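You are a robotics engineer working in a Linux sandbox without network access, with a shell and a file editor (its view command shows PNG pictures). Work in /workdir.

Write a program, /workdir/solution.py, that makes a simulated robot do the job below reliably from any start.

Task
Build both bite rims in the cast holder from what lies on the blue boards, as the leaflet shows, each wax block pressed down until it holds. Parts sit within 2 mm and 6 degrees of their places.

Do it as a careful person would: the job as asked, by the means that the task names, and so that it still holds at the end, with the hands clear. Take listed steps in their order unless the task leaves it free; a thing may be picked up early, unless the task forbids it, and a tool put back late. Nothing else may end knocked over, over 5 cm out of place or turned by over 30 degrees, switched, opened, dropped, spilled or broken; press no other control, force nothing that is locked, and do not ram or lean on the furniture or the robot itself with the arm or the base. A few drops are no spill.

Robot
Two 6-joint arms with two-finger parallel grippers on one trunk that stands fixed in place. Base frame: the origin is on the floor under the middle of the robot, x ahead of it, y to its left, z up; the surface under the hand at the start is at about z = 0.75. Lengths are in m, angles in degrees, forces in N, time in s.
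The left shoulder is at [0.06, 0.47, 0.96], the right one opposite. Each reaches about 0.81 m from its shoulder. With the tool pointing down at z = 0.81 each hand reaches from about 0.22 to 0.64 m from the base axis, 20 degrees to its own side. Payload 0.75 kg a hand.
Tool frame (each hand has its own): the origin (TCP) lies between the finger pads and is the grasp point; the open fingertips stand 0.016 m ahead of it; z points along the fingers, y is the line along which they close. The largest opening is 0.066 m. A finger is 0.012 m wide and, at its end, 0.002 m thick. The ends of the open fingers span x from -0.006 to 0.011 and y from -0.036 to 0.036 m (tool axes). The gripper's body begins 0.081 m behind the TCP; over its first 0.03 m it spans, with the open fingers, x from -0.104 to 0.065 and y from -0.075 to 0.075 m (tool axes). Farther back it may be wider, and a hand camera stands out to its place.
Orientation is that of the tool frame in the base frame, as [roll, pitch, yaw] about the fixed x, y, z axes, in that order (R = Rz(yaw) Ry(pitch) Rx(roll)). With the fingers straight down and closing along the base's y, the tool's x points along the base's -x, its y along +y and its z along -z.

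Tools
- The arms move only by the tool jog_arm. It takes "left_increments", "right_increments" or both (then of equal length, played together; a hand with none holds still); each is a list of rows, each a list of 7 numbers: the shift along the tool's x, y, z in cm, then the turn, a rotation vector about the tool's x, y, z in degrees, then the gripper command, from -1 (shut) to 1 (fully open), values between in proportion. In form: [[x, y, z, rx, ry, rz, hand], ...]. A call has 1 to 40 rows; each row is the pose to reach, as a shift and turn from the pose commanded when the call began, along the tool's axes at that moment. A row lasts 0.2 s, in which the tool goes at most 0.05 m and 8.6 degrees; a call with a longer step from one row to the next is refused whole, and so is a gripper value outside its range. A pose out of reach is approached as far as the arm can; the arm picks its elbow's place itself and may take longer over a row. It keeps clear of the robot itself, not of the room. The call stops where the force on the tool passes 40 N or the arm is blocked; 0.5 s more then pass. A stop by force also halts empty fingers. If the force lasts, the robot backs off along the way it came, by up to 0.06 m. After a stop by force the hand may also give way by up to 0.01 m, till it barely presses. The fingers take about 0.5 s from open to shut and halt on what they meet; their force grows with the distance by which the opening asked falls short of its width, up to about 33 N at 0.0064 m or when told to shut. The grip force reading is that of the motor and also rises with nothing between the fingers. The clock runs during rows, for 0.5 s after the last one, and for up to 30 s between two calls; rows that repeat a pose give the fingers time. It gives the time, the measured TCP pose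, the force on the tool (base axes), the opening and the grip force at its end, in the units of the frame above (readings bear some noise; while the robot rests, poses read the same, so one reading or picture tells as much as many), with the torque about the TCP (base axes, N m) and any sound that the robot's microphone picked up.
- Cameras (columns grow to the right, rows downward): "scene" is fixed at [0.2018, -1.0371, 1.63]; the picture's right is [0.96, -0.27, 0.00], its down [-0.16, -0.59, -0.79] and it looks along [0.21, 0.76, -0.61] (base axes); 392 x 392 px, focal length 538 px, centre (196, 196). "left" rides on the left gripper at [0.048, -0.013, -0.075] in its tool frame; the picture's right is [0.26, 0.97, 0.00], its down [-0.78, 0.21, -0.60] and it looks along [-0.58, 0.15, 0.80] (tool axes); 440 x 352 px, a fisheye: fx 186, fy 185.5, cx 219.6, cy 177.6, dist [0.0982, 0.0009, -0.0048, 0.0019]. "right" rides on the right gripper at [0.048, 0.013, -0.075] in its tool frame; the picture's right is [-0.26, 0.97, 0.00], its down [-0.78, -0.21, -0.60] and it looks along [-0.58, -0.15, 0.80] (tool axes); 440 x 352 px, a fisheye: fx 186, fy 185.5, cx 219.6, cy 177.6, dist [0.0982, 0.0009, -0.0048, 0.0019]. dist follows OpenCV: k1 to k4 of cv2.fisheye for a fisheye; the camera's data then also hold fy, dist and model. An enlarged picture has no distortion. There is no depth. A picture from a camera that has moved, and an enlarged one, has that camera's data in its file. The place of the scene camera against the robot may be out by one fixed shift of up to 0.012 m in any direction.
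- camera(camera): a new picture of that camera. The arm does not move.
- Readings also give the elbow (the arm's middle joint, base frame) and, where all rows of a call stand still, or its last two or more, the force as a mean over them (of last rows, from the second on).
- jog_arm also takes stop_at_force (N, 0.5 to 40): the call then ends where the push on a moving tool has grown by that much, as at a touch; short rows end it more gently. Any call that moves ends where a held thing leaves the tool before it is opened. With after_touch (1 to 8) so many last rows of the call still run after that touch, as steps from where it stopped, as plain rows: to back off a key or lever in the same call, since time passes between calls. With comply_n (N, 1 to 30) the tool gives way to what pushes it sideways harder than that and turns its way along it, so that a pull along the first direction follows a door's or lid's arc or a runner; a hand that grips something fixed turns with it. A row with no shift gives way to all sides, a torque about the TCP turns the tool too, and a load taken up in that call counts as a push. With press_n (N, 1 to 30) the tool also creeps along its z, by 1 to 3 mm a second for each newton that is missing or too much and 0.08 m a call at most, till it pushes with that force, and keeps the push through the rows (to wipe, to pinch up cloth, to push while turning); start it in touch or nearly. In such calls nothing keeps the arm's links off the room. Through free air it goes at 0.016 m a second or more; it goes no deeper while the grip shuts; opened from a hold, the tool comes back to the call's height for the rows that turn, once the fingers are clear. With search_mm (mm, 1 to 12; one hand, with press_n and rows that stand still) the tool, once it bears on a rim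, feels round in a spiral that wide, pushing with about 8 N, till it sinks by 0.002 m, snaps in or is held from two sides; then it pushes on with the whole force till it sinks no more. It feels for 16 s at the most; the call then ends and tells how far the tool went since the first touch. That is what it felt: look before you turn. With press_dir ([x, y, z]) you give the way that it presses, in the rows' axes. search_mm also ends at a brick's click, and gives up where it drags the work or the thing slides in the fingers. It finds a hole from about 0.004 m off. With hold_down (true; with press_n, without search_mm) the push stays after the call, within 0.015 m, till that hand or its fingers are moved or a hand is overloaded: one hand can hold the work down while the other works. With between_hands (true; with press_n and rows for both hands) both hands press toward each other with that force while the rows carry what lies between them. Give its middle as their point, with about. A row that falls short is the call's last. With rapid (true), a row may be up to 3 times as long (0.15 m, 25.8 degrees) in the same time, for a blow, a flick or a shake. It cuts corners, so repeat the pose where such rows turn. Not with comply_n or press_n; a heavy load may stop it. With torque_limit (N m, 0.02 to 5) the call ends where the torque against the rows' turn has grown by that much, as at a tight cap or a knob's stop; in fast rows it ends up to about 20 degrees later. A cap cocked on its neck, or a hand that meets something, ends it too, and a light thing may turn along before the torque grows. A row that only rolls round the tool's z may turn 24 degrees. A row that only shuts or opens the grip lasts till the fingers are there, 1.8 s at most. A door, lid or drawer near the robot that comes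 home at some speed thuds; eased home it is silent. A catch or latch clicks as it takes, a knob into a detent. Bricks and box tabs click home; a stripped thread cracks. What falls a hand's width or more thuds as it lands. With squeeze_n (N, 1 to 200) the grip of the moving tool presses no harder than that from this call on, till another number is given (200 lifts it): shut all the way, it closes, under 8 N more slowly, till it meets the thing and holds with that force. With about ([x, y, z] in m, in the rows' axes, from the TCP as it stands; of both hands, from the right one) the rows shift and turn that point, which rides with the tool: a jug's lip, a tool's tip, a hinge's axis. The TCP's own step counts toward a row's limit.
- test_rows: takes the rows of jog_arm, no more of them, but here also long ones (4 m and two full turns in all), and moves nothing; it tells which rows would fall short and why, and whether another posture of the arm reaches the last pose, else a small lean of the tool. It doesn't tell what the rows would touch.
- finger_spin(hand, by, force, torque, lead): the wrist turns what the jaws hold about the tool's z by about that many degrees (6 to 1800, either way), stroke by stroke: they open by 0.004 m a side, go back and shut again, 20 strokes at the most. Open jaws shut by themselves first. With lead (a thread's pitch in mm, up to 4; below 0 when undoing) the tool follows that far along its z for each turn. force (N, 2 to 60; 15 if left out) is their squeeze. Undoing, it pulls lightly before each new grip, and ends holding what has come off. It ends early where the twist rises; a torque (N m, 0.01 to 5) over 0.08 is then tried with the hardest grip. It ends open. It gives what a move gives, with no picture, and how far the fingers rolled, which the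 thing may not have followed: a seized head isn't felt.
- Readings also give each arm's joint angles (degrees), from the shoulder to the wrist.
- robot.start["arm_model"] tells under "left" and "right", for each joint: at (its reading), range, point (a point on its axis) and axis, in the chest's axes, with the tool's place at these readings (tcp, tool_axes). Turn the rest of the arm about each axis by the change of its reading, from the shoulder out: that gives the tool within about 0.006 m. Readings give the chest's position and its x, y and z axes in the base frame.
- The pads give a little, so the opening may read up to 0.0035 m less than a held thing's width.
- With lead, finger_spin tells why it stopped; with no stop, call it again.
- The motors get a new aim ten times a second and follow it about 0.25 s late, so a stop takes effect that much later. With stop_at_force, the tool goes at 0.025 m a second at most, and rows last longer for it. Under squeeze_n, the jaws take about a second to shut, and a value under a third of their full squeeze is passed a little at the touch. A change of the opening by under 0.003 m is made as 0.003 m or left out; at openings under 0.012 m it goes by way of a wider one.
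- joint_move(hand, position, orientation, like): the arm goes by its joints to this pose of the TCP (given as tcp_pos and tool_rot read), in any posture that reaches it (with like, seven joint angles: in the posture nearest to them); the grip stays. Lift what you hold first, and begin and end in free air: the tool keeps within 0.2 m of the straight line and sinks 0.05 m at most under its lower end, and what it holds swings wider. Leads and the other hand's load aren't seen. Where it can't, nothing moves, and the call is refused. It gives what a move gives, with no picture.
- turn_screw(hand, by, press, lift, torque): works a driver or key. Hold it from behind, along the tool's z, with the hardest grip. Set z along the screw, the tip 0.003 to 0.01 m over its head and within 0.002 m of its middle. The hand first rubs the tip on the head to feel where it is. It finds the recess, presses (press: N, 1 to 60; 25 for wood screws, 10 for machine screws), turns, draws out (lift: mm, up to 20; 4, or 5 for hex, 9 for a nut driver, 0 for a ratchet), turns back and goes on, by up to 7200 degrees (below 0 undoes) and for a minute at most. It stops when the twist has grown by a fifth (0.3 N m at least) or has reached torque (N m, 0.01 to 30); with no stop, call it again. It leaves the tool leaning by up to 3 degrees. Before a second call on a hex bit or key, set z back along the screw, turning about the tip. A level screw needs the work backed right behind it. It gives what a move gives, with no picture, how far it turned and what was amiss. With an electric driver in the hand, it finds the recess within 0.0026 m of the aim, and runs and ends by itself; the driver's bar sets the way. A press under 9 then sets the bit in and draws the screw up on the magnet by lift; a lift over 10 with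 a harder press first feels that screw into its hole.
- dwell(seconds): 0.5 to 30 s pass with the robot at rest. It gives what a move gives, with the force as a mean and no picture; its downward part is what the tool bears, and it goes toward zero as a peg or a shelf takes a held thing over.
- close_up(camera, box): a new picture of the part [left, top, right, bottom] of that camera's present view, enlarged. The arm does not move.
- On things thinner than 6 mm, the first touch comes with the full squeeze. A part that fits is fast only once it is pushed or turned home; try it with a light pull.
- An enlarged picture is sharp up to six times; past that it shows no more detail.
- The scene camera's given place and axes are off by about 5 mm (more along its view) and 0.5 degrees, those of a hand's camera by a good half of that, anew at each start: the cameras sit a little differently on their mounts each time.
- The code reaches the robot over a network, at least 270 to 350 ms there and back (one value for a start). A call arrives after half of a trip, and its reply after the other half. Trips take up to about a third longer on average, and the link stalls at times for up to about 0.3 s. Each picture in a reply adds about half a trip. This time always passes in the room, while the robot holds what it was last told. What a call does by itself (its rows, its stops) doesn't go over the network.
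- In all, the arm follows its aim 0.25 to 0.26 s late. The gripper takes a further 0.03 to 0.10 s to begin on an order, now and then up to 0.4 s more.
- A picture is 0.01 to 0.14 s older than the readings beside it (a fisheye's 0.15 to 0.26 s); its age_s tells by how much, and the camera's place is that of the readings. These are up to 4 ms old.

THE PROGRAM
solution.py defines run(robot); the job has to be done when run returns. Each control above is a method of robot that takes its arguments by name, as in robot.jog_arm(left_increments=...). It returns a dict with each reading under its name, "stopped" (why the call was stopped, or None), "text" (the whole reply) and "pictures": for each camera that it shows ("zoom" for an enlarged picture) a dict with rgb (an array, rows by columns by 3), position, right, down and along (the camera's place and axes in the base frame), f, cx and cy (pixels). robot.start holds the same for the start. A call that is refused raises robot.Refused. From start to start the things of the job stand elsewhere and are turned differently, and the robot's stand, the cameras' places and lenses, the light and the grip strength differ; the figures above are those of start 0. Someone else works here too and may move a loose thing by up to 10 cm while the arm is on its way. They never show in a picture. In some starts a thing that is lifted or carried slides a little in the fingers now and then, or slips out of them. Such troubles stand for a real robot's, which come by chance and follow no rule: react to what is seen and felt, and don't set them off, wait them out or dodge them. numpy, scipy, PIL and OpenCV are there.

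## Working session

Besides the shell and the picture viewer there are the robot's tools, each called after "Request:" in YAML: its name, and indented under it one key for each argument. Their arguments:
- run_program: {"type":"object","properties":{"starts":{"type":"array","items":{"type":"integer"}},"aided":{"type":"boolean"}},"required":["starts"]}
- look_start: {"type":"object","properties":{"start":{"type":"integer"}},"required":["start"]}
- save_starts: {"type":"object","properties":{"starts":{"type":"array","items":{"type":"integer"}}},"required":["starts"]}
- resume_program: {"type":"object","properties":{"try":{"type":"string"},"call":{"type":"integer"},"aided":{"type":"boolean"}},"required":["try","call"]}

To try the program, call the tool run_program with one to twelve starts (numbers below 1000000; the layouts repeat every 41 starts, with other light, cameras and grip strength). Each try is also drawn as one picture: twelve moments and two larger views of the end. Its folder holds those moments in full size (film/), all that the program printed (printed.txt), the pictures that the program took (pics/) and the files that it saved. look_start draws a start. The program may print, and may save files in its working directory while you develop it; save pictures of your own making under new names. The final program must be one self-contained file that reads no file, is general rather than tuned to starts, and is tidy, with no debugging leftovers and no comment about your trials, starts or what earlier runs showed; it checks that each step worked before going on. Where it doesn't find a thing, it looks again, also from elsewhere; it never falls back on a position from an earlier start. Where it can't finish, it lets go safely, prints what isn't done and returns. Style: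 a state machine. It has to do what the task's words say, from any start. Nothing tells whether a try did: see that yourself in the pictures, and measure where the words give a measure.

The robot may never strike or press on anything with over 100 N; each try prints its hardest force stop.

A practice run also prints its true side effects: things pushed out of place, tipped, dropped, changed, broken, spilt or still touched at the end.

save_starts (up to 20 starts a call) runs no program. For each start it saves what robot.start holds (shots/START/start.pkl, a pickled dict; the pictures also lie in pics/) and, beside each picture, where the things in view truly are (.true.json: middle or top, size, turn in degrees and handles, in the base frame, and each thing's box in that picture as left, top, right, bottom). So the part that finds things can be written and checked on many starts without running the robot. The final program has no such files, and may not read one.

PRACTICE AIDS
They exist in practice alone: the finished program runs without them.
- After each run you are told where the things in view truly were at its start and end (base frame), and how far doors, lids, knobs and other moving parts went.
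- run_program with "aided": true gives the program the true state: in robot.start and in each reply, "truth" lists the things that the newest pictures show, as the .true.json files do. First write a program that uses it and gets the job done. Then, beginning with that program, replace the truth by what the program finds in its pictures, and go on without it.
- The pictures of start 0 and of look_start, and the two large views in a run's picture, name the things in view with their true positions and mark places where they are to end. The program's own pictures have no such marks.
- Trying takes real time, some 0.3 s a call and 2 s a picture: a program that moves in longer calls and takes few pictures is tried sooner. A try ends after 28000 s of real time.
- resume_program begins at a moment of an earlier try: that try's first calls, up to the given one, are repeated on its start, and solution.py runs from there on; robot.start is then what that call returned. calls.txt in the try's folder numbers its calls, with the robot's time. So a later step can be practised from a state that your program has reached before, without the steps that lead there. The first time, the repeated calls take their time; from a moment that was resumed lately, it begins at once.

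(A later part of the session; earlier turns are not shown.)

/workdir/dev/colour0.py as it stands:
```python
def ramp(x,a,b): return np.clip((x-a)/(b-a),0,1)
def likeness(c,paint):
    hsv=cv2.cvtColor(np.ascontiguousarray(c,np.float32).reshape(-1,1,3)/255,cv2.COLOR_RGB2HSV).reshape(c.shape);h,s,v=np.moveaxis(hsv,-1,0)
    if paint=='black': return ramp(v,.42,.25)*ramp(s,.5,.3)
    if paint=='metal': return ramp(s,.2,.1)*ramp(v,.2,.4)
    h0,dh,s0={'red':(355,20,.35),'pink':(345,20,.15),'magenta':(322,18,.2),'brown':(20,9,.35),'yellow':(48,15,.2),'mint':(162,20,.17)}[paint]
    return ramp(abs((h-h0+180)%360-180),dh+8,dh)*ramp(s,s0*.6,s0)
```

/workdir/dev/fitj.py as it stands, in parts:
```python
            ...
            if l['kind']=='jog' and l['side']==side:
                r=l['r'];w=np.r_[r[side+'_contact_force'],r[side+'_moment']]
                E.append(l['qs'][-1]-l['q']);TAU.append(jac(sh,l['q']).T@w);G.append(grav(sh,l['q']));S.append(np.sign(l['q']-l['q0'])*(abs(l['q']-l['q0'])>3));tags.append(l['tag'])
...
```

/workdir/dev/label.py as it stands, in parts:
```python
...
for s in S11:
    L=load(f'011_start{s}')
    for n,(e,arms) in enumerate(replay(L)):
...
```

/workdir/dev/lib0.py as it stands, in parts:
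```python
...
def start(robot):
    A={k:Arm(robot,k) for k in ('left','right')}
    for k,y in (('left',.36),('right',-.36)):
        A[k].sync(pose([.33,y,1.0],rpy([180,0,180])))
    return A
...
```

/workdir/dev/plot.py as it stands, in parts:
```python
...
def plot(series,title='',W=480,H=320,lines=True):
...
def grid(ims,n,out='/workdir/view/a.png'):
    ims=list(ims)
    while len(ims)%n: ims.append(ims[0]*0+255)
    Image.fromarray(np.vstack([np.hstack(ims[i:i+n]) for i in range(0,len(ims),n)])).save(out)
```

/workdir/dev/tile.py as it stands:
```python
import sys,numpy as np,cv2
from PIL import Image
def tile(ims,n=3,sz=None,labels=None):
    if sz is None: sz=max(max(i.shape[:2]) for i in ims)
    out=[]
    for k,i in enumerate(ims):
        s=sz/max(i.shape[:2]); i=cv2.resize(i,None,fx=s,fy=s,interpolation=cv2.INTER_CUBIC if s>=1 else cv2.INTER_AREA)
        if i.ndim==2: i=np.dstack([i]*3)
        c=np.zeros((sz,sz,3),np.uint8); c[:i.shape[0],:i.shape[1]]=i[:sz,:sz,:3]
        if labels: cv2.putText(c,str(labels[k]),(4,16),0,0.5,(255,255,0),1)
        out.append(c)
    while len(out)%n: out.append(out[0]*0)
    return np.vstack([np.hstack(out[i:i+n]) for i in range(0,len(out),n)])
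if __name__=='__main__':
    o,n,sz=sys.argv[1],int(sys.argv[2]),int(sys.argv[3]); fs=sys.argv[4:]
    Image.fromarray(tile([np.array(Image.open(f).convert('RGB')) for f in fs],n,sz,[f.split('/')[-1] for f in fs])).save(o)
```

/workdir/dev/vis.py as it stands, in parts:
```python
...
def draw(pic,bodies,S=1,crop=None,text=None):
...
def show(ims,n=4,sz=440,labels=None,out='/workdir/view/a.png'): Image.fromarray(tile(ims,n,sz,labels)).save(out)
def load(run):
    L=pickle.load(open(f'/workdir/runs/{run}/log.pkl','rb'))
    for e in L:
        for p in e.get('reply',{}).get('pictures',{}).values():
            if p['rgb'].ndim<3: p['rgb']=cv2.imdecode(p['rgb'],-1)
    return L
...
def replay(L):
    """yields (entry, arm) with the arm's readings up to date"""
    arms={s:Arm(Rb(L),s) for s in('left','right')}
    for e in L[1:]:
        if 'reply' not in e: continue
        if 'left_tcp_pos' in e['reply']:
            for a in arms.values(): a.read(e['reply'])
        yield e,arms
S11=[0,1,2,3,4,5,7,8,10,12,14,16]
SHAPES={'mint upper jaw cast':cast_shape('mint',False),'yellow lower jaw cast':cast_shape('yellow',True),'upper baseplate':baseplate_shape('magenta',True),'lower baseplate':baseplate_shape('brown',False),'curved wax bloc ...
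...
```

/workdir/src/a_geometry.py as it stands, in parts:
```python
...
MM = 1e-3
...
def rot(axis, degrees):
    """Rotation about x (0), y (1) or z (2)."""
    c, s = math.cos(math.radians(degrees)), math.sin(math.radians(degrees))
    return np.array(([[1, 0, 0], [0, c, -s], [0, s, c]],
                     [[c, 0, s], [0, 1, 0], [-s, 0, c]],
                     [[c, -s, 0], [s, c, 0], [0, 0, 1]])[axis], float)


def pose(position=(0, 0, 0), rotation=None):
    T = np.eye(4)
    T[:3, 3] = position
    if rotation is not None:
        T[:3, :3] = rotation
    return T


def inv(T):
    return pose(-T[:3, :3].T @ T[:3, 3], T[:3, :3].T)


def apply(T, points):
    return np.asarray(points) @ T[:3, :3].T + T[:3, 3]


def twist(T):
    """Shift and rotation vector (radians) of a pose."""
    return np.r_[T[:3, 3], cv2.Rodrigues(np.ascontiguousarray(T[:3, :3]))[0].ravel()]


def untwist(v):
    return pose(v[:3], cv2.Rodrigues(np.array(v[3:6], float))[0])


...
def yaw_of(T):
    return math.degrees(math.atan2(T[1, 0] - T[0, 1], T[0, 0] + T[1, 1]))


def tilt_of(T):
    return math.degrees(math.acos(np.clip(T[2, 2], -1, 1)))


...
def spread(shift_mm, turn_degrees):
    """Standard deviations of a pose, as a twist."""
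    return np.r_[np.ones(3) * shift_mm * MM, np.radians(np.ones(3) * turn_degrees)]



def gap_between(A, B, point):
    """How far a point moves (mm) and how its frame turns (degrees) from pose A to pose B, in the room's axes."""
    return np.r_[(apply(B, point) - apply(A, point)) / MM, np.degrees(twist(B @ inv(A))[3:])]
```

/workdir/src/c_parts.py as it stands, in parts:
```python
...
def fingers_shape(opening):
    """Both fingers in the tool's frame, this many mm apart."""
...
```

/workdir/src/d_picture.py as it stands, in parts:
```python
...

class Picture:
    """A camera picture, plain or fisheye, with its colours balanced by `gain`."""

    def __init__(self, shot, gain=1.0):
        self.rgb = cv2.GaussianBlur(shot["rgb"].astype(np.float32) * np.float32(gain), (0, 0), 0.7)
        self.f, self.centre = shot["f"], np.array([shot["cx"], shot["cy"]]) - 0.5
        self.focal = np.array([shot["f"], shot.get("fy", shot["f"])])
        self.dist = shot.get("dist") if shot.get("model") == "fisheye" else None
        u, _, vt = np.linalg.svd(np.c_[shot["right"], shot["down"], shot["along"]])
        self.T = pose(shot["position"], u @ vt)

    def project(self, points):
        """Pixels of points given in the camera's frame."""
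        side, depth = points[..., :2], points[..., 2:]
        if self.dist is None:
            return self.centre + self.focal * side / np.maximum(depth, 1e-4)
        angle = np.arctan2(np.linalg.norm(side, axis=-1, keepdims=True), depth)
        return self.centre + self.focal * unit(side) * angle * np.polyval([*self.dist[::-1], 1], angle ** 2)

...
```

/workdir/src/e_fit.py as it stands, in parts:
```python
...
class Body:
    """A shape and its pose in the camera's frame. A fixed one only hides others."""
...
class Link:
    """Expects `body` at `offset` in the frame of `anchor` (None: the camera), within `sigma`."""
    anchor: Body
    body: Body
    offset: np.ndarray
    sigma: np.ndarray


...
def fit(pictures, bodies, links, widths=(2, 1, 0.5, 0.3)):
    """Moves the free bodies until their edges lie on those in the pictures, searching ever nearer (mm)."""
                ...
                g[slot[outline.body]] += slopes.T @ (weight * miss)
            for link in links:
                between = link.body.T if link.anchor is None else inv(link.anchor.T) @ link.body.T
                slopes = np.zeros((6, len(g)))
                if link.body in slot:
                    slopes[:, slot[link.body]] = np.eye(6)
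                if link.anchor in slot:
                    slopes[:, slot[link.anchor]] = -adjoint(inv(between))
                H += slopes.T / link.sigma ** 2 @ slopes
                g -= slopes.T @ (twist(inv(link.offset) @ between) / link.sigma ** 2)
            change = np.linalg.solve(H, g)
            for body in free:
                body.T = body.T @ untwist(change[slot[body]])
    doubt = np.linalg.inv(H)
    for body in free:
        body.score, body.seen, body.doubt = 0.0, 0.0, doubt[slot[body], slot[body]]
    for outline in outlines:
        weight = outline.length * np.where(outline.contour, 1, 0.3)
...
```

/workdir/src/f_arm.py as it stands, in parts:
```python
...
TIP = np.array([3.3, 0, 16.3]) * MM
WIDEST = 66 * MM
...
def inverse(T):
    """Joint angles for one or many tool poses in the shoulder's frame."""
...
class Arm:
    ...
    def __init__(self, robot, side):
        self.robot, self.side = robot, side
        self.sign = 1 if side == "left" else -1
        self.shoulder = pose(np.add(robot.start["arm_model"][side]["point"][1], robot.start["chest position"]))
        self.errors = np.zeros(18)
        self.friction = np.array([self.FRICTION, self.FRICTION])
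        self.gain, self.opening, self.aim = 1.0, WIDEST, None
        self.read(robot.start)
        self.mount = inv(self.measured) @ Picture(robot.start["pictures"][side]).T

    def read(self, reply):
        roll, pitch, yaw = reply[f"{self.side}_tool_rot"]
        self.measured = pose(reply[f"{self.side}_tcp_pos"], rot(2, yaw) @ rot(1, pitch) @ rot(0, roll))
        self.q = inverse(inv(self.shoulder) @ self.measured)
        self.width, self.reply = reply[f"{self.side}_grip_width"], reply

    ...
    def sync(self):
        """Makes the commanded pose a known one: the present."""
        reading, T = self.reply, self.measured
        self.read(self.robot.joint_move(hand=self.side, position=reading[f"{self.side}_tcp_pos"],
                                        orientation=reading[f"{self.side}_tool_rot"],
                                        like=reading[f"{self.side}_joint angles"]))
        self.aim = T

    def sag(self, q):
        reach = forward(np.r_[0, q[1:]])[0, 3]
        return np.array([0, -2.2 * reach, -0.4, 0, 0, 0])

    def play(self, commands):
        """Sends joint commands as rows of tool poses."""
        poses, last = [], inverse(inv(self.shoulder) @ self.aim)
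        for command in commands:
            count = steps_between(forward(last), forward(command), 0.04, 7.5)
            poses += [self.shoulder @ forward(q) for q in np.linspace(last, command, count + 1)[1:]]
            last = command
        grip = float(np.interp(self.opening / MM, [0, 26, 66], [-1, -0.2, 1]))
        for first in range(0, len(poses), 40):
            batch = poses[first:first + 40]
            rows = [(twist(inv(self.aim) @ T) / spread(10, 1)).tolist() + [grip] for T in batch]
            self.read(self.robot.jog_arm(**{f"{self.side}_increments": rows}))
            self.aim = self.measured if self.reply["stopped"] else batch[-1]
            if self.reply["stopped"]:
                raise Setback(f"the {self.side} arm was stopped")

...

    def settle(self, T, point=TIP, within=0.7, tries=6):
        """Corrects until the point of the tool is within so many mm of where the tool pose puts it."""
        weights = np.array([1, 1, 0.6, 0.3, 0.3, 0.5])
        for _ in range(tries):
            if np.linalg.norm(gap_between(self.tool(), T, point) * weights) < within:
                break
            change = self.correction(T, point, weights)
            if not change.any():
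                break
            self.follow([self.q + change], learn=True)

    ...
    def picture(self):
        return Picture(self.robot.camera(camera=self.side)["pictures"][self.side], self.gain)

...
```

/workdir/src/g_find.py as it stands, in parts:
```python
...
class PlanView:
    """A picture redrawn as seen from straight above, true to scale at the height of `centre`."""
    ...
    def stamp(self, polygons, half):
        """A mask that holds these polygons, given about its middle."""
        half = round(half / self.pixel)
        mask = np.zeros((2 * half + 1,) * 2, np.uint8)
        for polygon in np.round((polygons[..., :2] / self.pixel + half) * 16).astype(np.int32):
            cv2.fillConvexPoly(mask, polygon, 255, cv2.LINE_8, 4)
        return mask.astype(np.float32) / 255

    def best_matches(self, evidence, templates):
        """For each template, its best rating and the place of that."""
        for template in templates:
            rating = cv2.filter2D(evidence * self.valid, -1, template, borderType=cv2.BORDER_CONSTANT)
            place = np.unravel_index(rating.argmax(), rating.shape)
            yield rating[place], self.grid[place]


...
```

View /workdir/view/a.png

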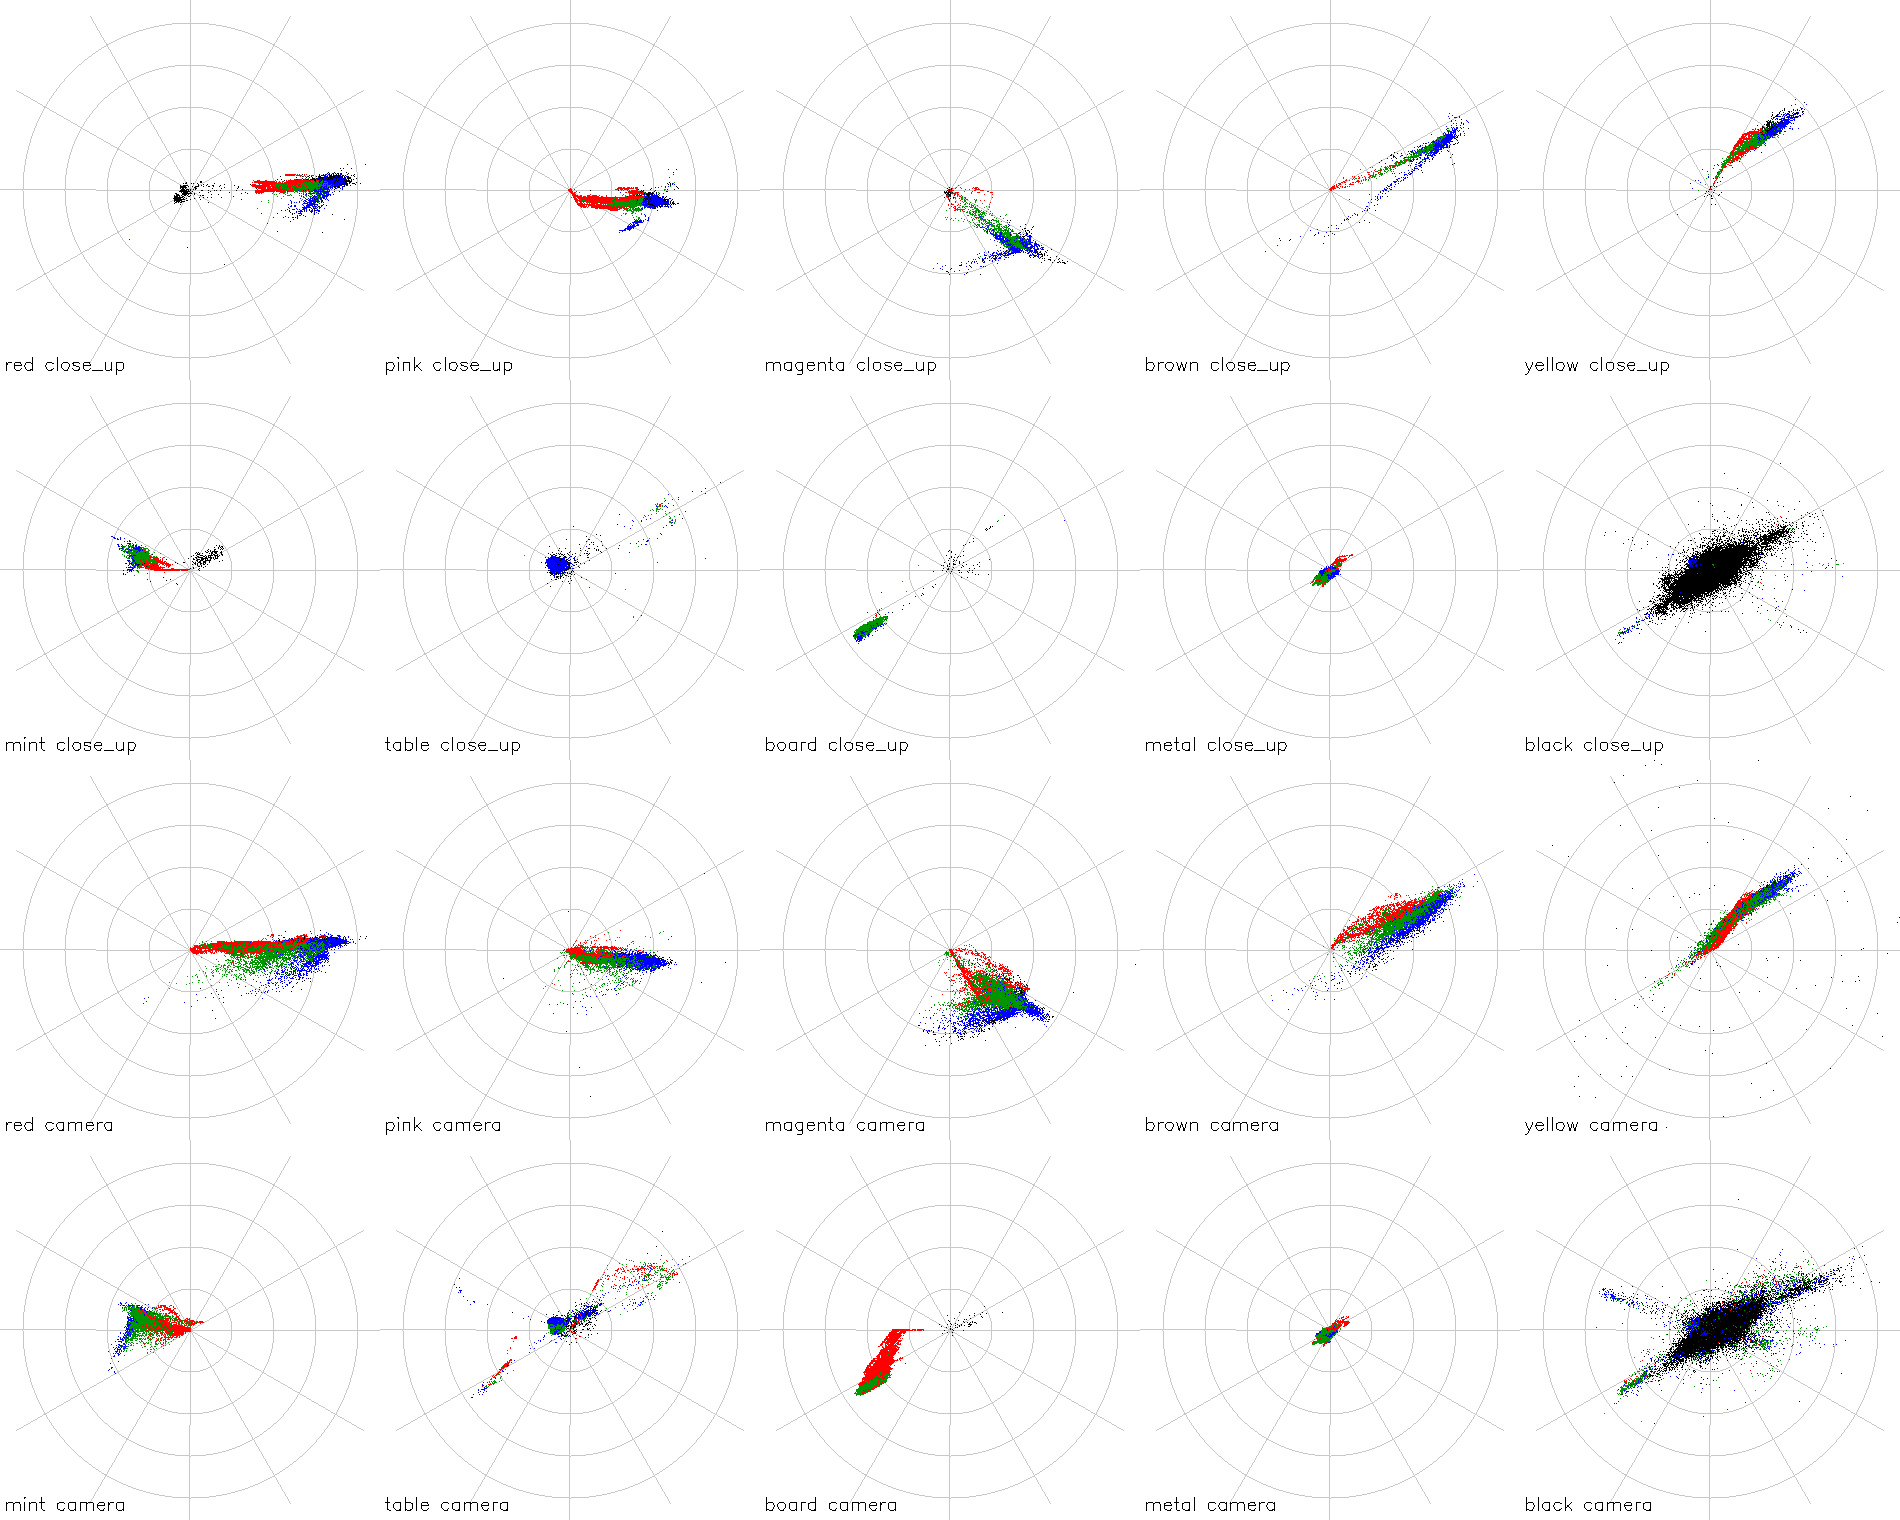

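```bash
cd /workdir/dev; cat > t.py <<'E'
from vis import *
D=pickle.load(open('lab.pkl','rb'));S=pickle.load(open('col.pkl','rb'));G={}
for o in D:
    if o['call']!='camera': continue
    x=o['shot']['rgb'][130:300].reshape(-1,3).astype(float);v=x.mean(1);x=x[(v>20)&(v<70)];l=np.log(x+1)
    G.setdefault((o['s'],o['side']),[]).append([np.median(l[:,0]-l[:,1]),np.median(l[:,2]-l[:,1])])
R=[]
for k,g in G.items():
    l=np.log(S[(*k,'close_up')]['table']+1);t=np.array([np.median(l[:,0]-l[:,1]),np.median(l[:,2]-l[:,1])]);g=np.array(g)
    st=pickle.load(open(f'/workdir/shots/{k[0]}/start.pkl','rb'));x=st['pictures'][k[1]]['rgb'][130:300].reshape(-1,3).astype(float);v=x.mean(1);x=x[(v>20)&(v<70)];l=np.log(x+1);g0=np.array([np.median(l[:,0]-l[:,1]),np.median(l[:,2]-l[:,1])])
    R.append(np.r_[g.mean(0)-t,g.std(0),g0-t,t])
R=np.array(R);print(R.mean(0).round(3)*100,R.std(0).round(3)*100,np.ptp(R,axis=0)*100)
E
python t.py
```

```text
[10.1  1.2  1.9  1.4 10.4  1.1 -6.2 -4.2] [1.5 0.7 0.7 0.3 1.9 1.1 2.8 3.6] [ 4.84  2.64  2.51  1.22  6.72  4.33 11.36 15.24]
```

```bash
cd /workdir/dev; python - <<'E'
import re
p='/workdir/src/d_picture.py';s=open(p).read()
s=s.replace('''class Picture:
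    """A camera picture, plain or fisheye, with its colours balanced by `gain`."""

    def __init__(self, shot, gain=1.0):
        self.rgb = cv2.GaussianBlur(shot["rgb"].astype(np.float32) * np.float32(gain), (0, 0), 0.7)
''','''# Each paint's hue (degrees), its least and greatest saturation, and how far it may stray from those.
PAINTS = {"red": (1, 0.48, 0.8, 0.09), "pink": (350, 0.24, 0.48, 0.08), "magenta": (323, 0.24, 0.65, 0.1),
          "brown": (22, 0.4, 0.75, 0.07), "yellow": (44, 0.24, 0.58, 0.07), "mint": (154, 0.24, 0.4, 0.08),
          "blue": (213, 0.38, 0.6, 0.1), "bench": (150, 0.04, 0.08, 0.07), "metal": (220, 0, 0.04, 0.1),
          "black": (0, 0, 0, 0.45)}


def ramp(value, start, end):
    return np.clip((value - start) / (end - start), 0, 1)


def likeness(colours, paint):
    """How well colours suit a paint, from 0 to 1. Overexposure bleaches a paint and shifts its hue."""
    hue, least, greatest, stray = PAINTS[paint]
    hsv = cv2.cvtColor(np.float32(colours / 255).reshape(-1, 1, 3), cv2.COLOR_RGB2HSV).reshape(colours.shape)
    chroma, value = hsv[..., 1] * np.exp(1j * np.radians(hsv[..., 0] - hue)), hsv[..., 2]
    glare = ramp(value, 0.88, 1)
    off = abs(chroma - np.clip(chroma.real, least * (1 - 0.75 * glare), greatest))
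    lit = {"black": ramp(value, 0.42, 0.25), "metal": ramp(value, 0.2, 0.4),
           "bench": ramp(value, 0.1, 0.18) * (1 - glare)}.get(paint, ramp(value, 0.08, 0.2))
    return lit / (1 + (off / stray) ** 4)


def white_balance(shot):
    """Gains that make the fingers in a hand's picture as black as they are."""
    colours = shot["rgb"][130:300].reshape(-1, 3) + 1.0
    dark = colours[abs(colours.mean(1) - 45) < 25]
    return np.array([1.03, 1, 0.99]) / np.median(dark / dark[:, 1:2], axis=0)


class Picture:
    """A camera picture, plain or fisheye, with its colours balanced by `gain`."""

    def __init__(self, shot, gain=1.0):
        rgb = shot["rgb"].astype(np.float32)
        rgb *= 1 + (gain - 1) * ramp(rgb.max(2, keepdims=True), 255, 220)
        self.rgb = cv2.GaussianBlur(rgb, (0, 0), 0.7)
''')
open(p,'w').write(s)
p='/workdir/src/f_arm.py';s=open(p).read()
s=s.replace('self.gain, self.opening, self.aim = 1.0, WIDEST, None','self.gain, self.opening, self.aim = white_balance(robot.start["pictures"][side]), WIDEST, None')
open(p,'w').write(s)
p='/workdir/src/e_fit.py';s=open(p).read()
s=s.replace('''    """Expects `body` at `offset` in the frame of `anchor` (None: the camera), within `sigma`."""
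    anchor: Body
    body: Body
    offset: np.ndarray
    sigma: np.ndarray''','''    """Expects `body` at `offset` in the frame of `anchor` (None: the camera), with the covariance `doubt`."""
    anchor: Body
    body: Body
    offset: np.ndarray
    doubt: np.ndarray''')
s=s.replace('''                H += slopes.T / link.sigma ** 2 @ slopes
                g -= slopes.T @ (twist(inv(link.offset) @ between) / link.sigma ** 2)''','''                weighted = np.linalg.solve(link.doubt, slopes).T
                H += weighted @ slopes
                g -= weighted @ twist(inv(link.offset) @ between)''')
open(p,'w').write(s)
p='/workdir/src/a_geometry.py';s=open(p).read()
s=s.replace('''    return np.r_[np.ones(3) * shift_mm * MM, np.radians(np.ones(3) * turn_degrees)]

''','''    return np.r_[np.ones(3) * shift_mm * MM, np.radians(np.ones(3) * turn_degrees)]


def within(shift_mm, turn_degrees):
    """The covariance of a pose with these standard deviations."""
    return np.diag(spread(shift_mm, turn_degrees) ** 2)
''')
open(p,'w').write(s)
p='/workdir/src/f_arm.py';s=open(p).read()
s=s.replace('point=TIP, within=0.7,','point=TIP, tolerance=0.7,').replace('* weights) < within:','* weights) < tolerance:')
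open(p,'w').write(s)
E
cat >> ../src/g_find.py <<'E'


def guess_part(shape, picture, blinds, centre, half):
    """Likely poses of a part, from the patches of its paint: a few turns for each patch."""
    paint, width = shape.paint[0], (shape.high - shape.low)[:2].mean()
    view = PlanView(picture, blinds, centre, half, 2 * MM)
    evidence = likeness(view.rgb, paint) * view.valid
    patch = (cv2.GaussianBlur(evidence, (0, 0), 0.35 * width / view.pixel)
             - cv2.GaussianBlur(evidence, (0, 0), 0.7 * width / view.pixel))
    peaks = (patch == cv2.dilate(patch, np.ones((9, 9)))) & (patch > 0.04)
    for spot in view.grid[peaks][np.argsort(-patch[peaks])[:3]]:
        near = PlanView(picture, blinds, spot, 0.8 * width + 12 * MM, width / 36)
        sight = (spot - picture.T[:3, 3]) / (spot - picture.T[:3, 3])[2]
        yaws = np.arange(0, 360, 10)
        templates = []
        for yaw in yaws:
            corners = (shape.triangles - shape.middle) @ rot(2, yaw).T
            mask = near.stamp(corners - corners[..., 2:] * sight, width + 6 * MM)
            templates.append((1.6 * mask - 0.6 * cv2.dilate(mask, np.ones((7, 7)))) / mask.sum())
        matches = list(near.best_matches(likeness(near.rgb, paint), templates))
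        ratings = np.array([rating for rating, _ in matches])
        tops = [n for n in np.argsort(-ratings) if ratings[n] >= max(ratings[n - 1], ratings[n - len(yaws) + 1])]
        if ratings.max() > 0.25:
            yield [pose(matches[n][1], rot(2, yaws[n])) @ pose(-shape.middle)
                   for n in tops[:5] if ratings[n] > 0.85 * ratings.max()]


def coverage(picture, body, others):
    """How much of a body's outline is filled with its paint, less how much of that lies just outside it."""
    def mask(bodies):
        filled = np.zeros(picture.rgb.shape[:2], np.uint8)
        for corners in np.concatenate([apply(body.T, body.shape.triangles) for body in bodies]):
            cv2.fillConvexPoly(filled, np.clip(picture.project(corners), -999, 999).round().astype(np.int32), 1)
        return filled

    inside, free = mask([body]), mask(others) == 0
    band = np.ones((2 * round(2 * MM * picture.f / np.linalg.norm(body.T[:3, 3])) + 1,) * 2)
    ring = (cv2.dilate(inside, band) > cv2.dilate(inside, np.ones((3, 3)))) & free
    own = likeness(picture.rgb, body.shape.paint[0])
    inside = (inside > 0) & free
    return own[inside].sum() / (inside.sum() + 1), own[ring].sum() / (ring.sum() + 1)
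E
cat > t.py <<'E'
from vis import *
D=pickle.load(open('lab.pkl','rb'));R=[];t0=time.time()
for n,o in enumerate(D):
    if o['tag']!='cand': continue
    st=pickle.load(open(f'/workdir/shots/{o["s"]}/start.pkl','rb'));p=Picture(o['shot'],white_balance(st['pictures'][o['side']]));p.T=o['C'];F=Body(fingers_shape(66),o['F'],True)
    ray=p.T[:3,:3]@np.r_[(np.array([220,220])-p.centre)/p.f,1];c=p.T[:3,3]+ray*(.76-p.T[2,3])/ray[2]
    for nm,sh in SHAPES.items():
        c[2]=.754+sh.middle[2]
        for G in guess_part(sh,p,F,c,.1):
            B=[]
            for g in G:
                b=Body(sh,inv(p.T)@g);fit([p],[b,F],[Link(None,b,b.T,within([5,5,5],[8,8,10]))],(2.5,1.5,1,.5,.3));B.append(b)
            b=max(B,key=lambda b:b.score);W=p.T@b.T;m=apply(W,sh.middle)
            T=[t for t in o['truth'] if t['name']==nm];t=min(T,key=lambda t:np.linalg.norm(m-t['centre'])) if T else None
            err=(m-t['centre'])/MM if t else np.full(3,999.);per=180 if 'straight' in nm else 360
            R.append(dict(n=n,nm=nm,T=b.T,score=b.score,seen=b.seen,cov=coverage(p,b,[F]),err=err,dy=(yaw_of(W)-t['yaw']+per/2)%per-per/2 if t else 0,tilt=tilt_of(W),tt=t['tilt'] if t else 0,G=len(G)))
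print(time.time()-t0);pickle.dump(R,open('find.pkl','wb'))
E
python t.py; cat > t2.py <<'E'
from vis import *
D=pickle.load(open('lab.pkl','rb'));R=pickle.load(open('find.pkl','rb'))
ims=[];lab=[]
def add(n,nm,T,txt):
    o=D[n];p=Picture(o['shot']);ims.append(draw(p,[Body(SHAPES[nm],T),Body(fingers_shape(66),o['F'],True)],1,True));lab.append(txt)
for nm in SHAPES:
    X=[r for r in R if r['nm']==nm]
    for r in X: r['ok']=np.linalg.norm(r['err'][:2])<6 and abs(r['dy'])<12;r['v']=r['score']*(r['cov'][0]-.5*r['cov'][1])
    print(nm,'\n good',np.sort([r['v'] for r in X if r['ok']])[:12],sum(r['ok'] for r in X),'med %.2f'%np.median([r['v'] for r in X if r['ok']]),'\n bad',np.sort([r['v'] for r in X if not r['ok']])[::-1][:12],sum(not r['ok'] for r in X))
    for r in sorted([r for r in X if not r['ok']],key=lambda r:-r['v'])[:4]: add(r['n'],nm,r['T'],'B %.2f %.2f %.2f %d'%(r['score'],*r['cov'],r['dy']))
    for r in sorted([r for r in X if r['ok']],key=lambda r:r['v'])[:3]: add(r['n'],nm,r['T'],'G %.2f %.2f %.2f'%(r['score'],*r['cov']))
    for n,o in enumerate(D):
        if o['tag']=='cand':
            for q in o['parts']:
                if q['t']['name']==nm and q['score']>.3 and not any(r['ok'] and r['n']==n and np.linalg.norm(apply(r['T'],SHAPES[nm].middle)-apply(q['T'],SHAPES[nm].middle))<.015 for r in X): add(n,nm,q['T'],'MISS %d'%o['s'])
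show(ims,10,190,lab)
E
python t2.py
```

```text
45.582152128219604
mint upper jaw cast 
 good [0.36 0.36 0.37 0.42 0.43 0.44 0.45 0.48 0.5  0.52 0.52 0.53] 12 med 0.45 
 bad [] 0
yellow lower jaw cast 
 good [0.34 0.41 0.45 0.48 0.49 0.52 0.53 0.53 0.53 0.53 0.54 0.55] 17 med 0.53 
 bad [0.06 0.05 0.05 0.04 0.04 0.03] 6
upper baseplate 
 good [0.42 0.5  0.54 0.61 0.63 0.64 0.65 0.67 0.69 0.73 0.73 0.74] 12 med 0.65 
 bad [0.12 0.04] 2
lower baseplate 
 good [0.35 0.35 0.47 0.47 0.47 0.49 0.52 0.52 0.54 0.54 0.57 0.57] 18 med 0.54 
 bad [0.28 0.18 0.17 0.15 0.13 0.12 0.11 0.1  0.1  0.1  0.09 0.08] 18
curved wax block 
 good [0.52 0.62 0.75 0.75 0.75 0.75 0.76 0.77 0.78 0.78 0.78 0.78] 25 med 0.79 
 bad [0.5  0.44 0.42 0.41 0.41 0.25 0.24 0.21 0.21 0.2  0.17 0.17] 54
straight red wax block 
 good [0.51 0.59 0.6  0.6  0.61 0.62 0.63 0.64 0.65 0.65 0.65 0.66] 44 med 0.68 
 bad [0.73 0.38 0.38 0.38 0.38 0.37 0.37 0.37 0.36 0.36 0.36 0.35] 78
straight pink wax block 
 good [0.29 0.32 0.43 0.43 0.46 0.5  0.52 0.56 0.58 0.6  0.6  0.61] 43 med 0.66 
 bad [0.39 0.25 0.18 0.17 0.16 0.16 0.1  0.09 0.09 0.08 0.07 0.07] 23
```

View /workdir/view/a.png

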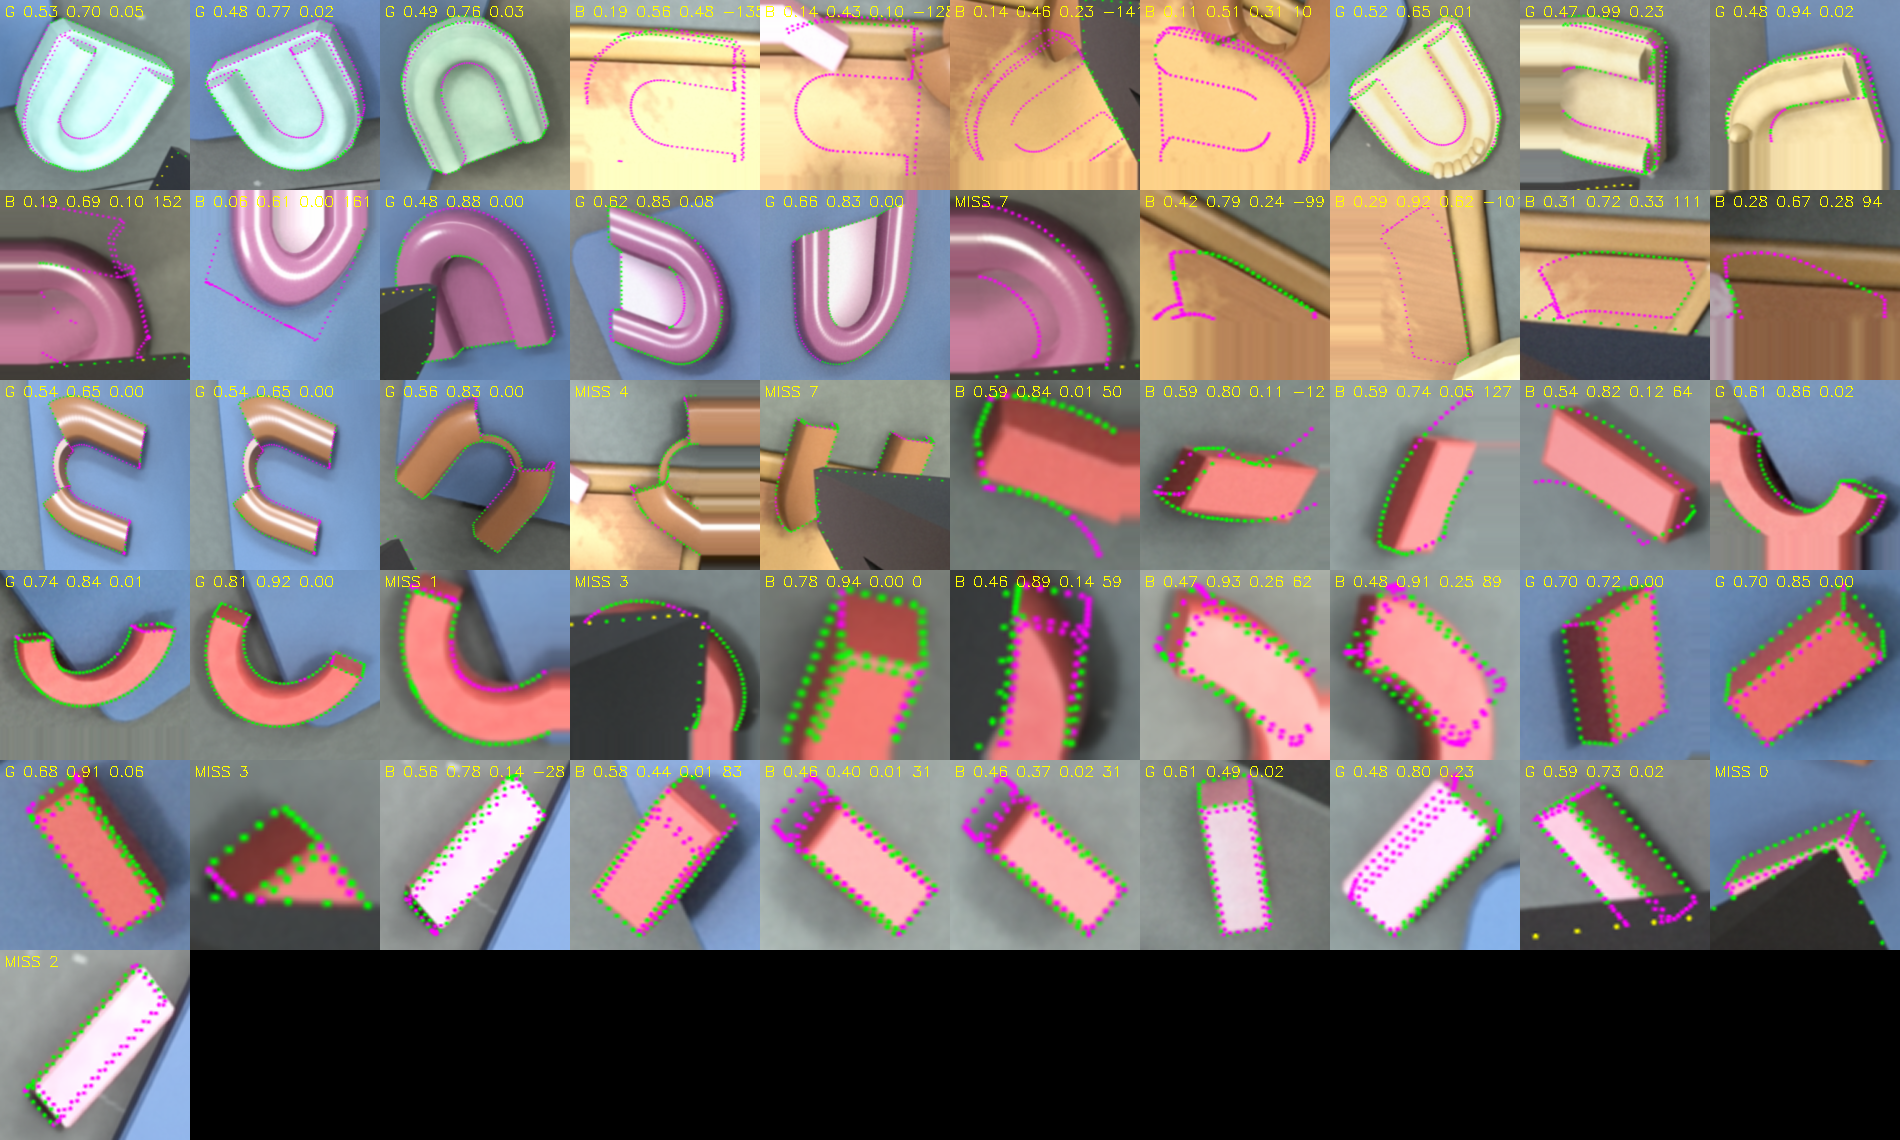

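```bash
cd /workdir/dev; cat > t.py <<'E'
from vis import *
from plot import *
R=[]
for s in S11:
    L=load(f'011_start{s}');aim={};last={}
    for e,arms in replay(L):
        if e['call']=='joint_move':
            a=arms[e['kw']['hand']];aim[a.side]=pose(e['kw']['position'],rot(2,e['kw']['orientation'][2])@rot(1,e['kw']['orientation'][1])@rot(0,e['kw']['orientation'][0]));last[a.side]=a.q
        if e['call']=='jog_arm':
            side=list(e['kw'])[0].split('_')[0];a=arms[side];rows=np.array(e['kw'][side+'_increments'])
            P=[aim[side]@untwist(r[:6]*spread(10,1)) for r in rows];Q=np.array([inverse(inv(a.shoulder)@T) for T in P]);aim[side]=P[-1]
            if len(rows)==4:
                tgt=Q[-1]-a.sag(Q[-1]);R.append(dict(s=s,side=side,q0=last[side],q1=a.q,tgt=tgt,cmd=Q[0],f=e['reply'][side+'_contact_force']))
            last[side]=a.q
pickle.dump(R,open('fine.pkl','wb'));print(len(R))
ims=[]
for j in range(6):
    d=np.array([(r['tgt']-r['q0'])[j] for r in R]);m=np.array([(r['q1']-r['q0'])[j] for r in R]);k=abs(d)<1.5
    ims.append(plot([(d[k],(m-d)[k])],f'J{j+1} miss vs wanted',620,420,False))
grid(ims,3)
for r in R[:0]: print(r['s'],r['side'][0],(r['tgt']-r['q0']),(r['q1']-r['q0']))
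E
python t.py
```

```text
451
```

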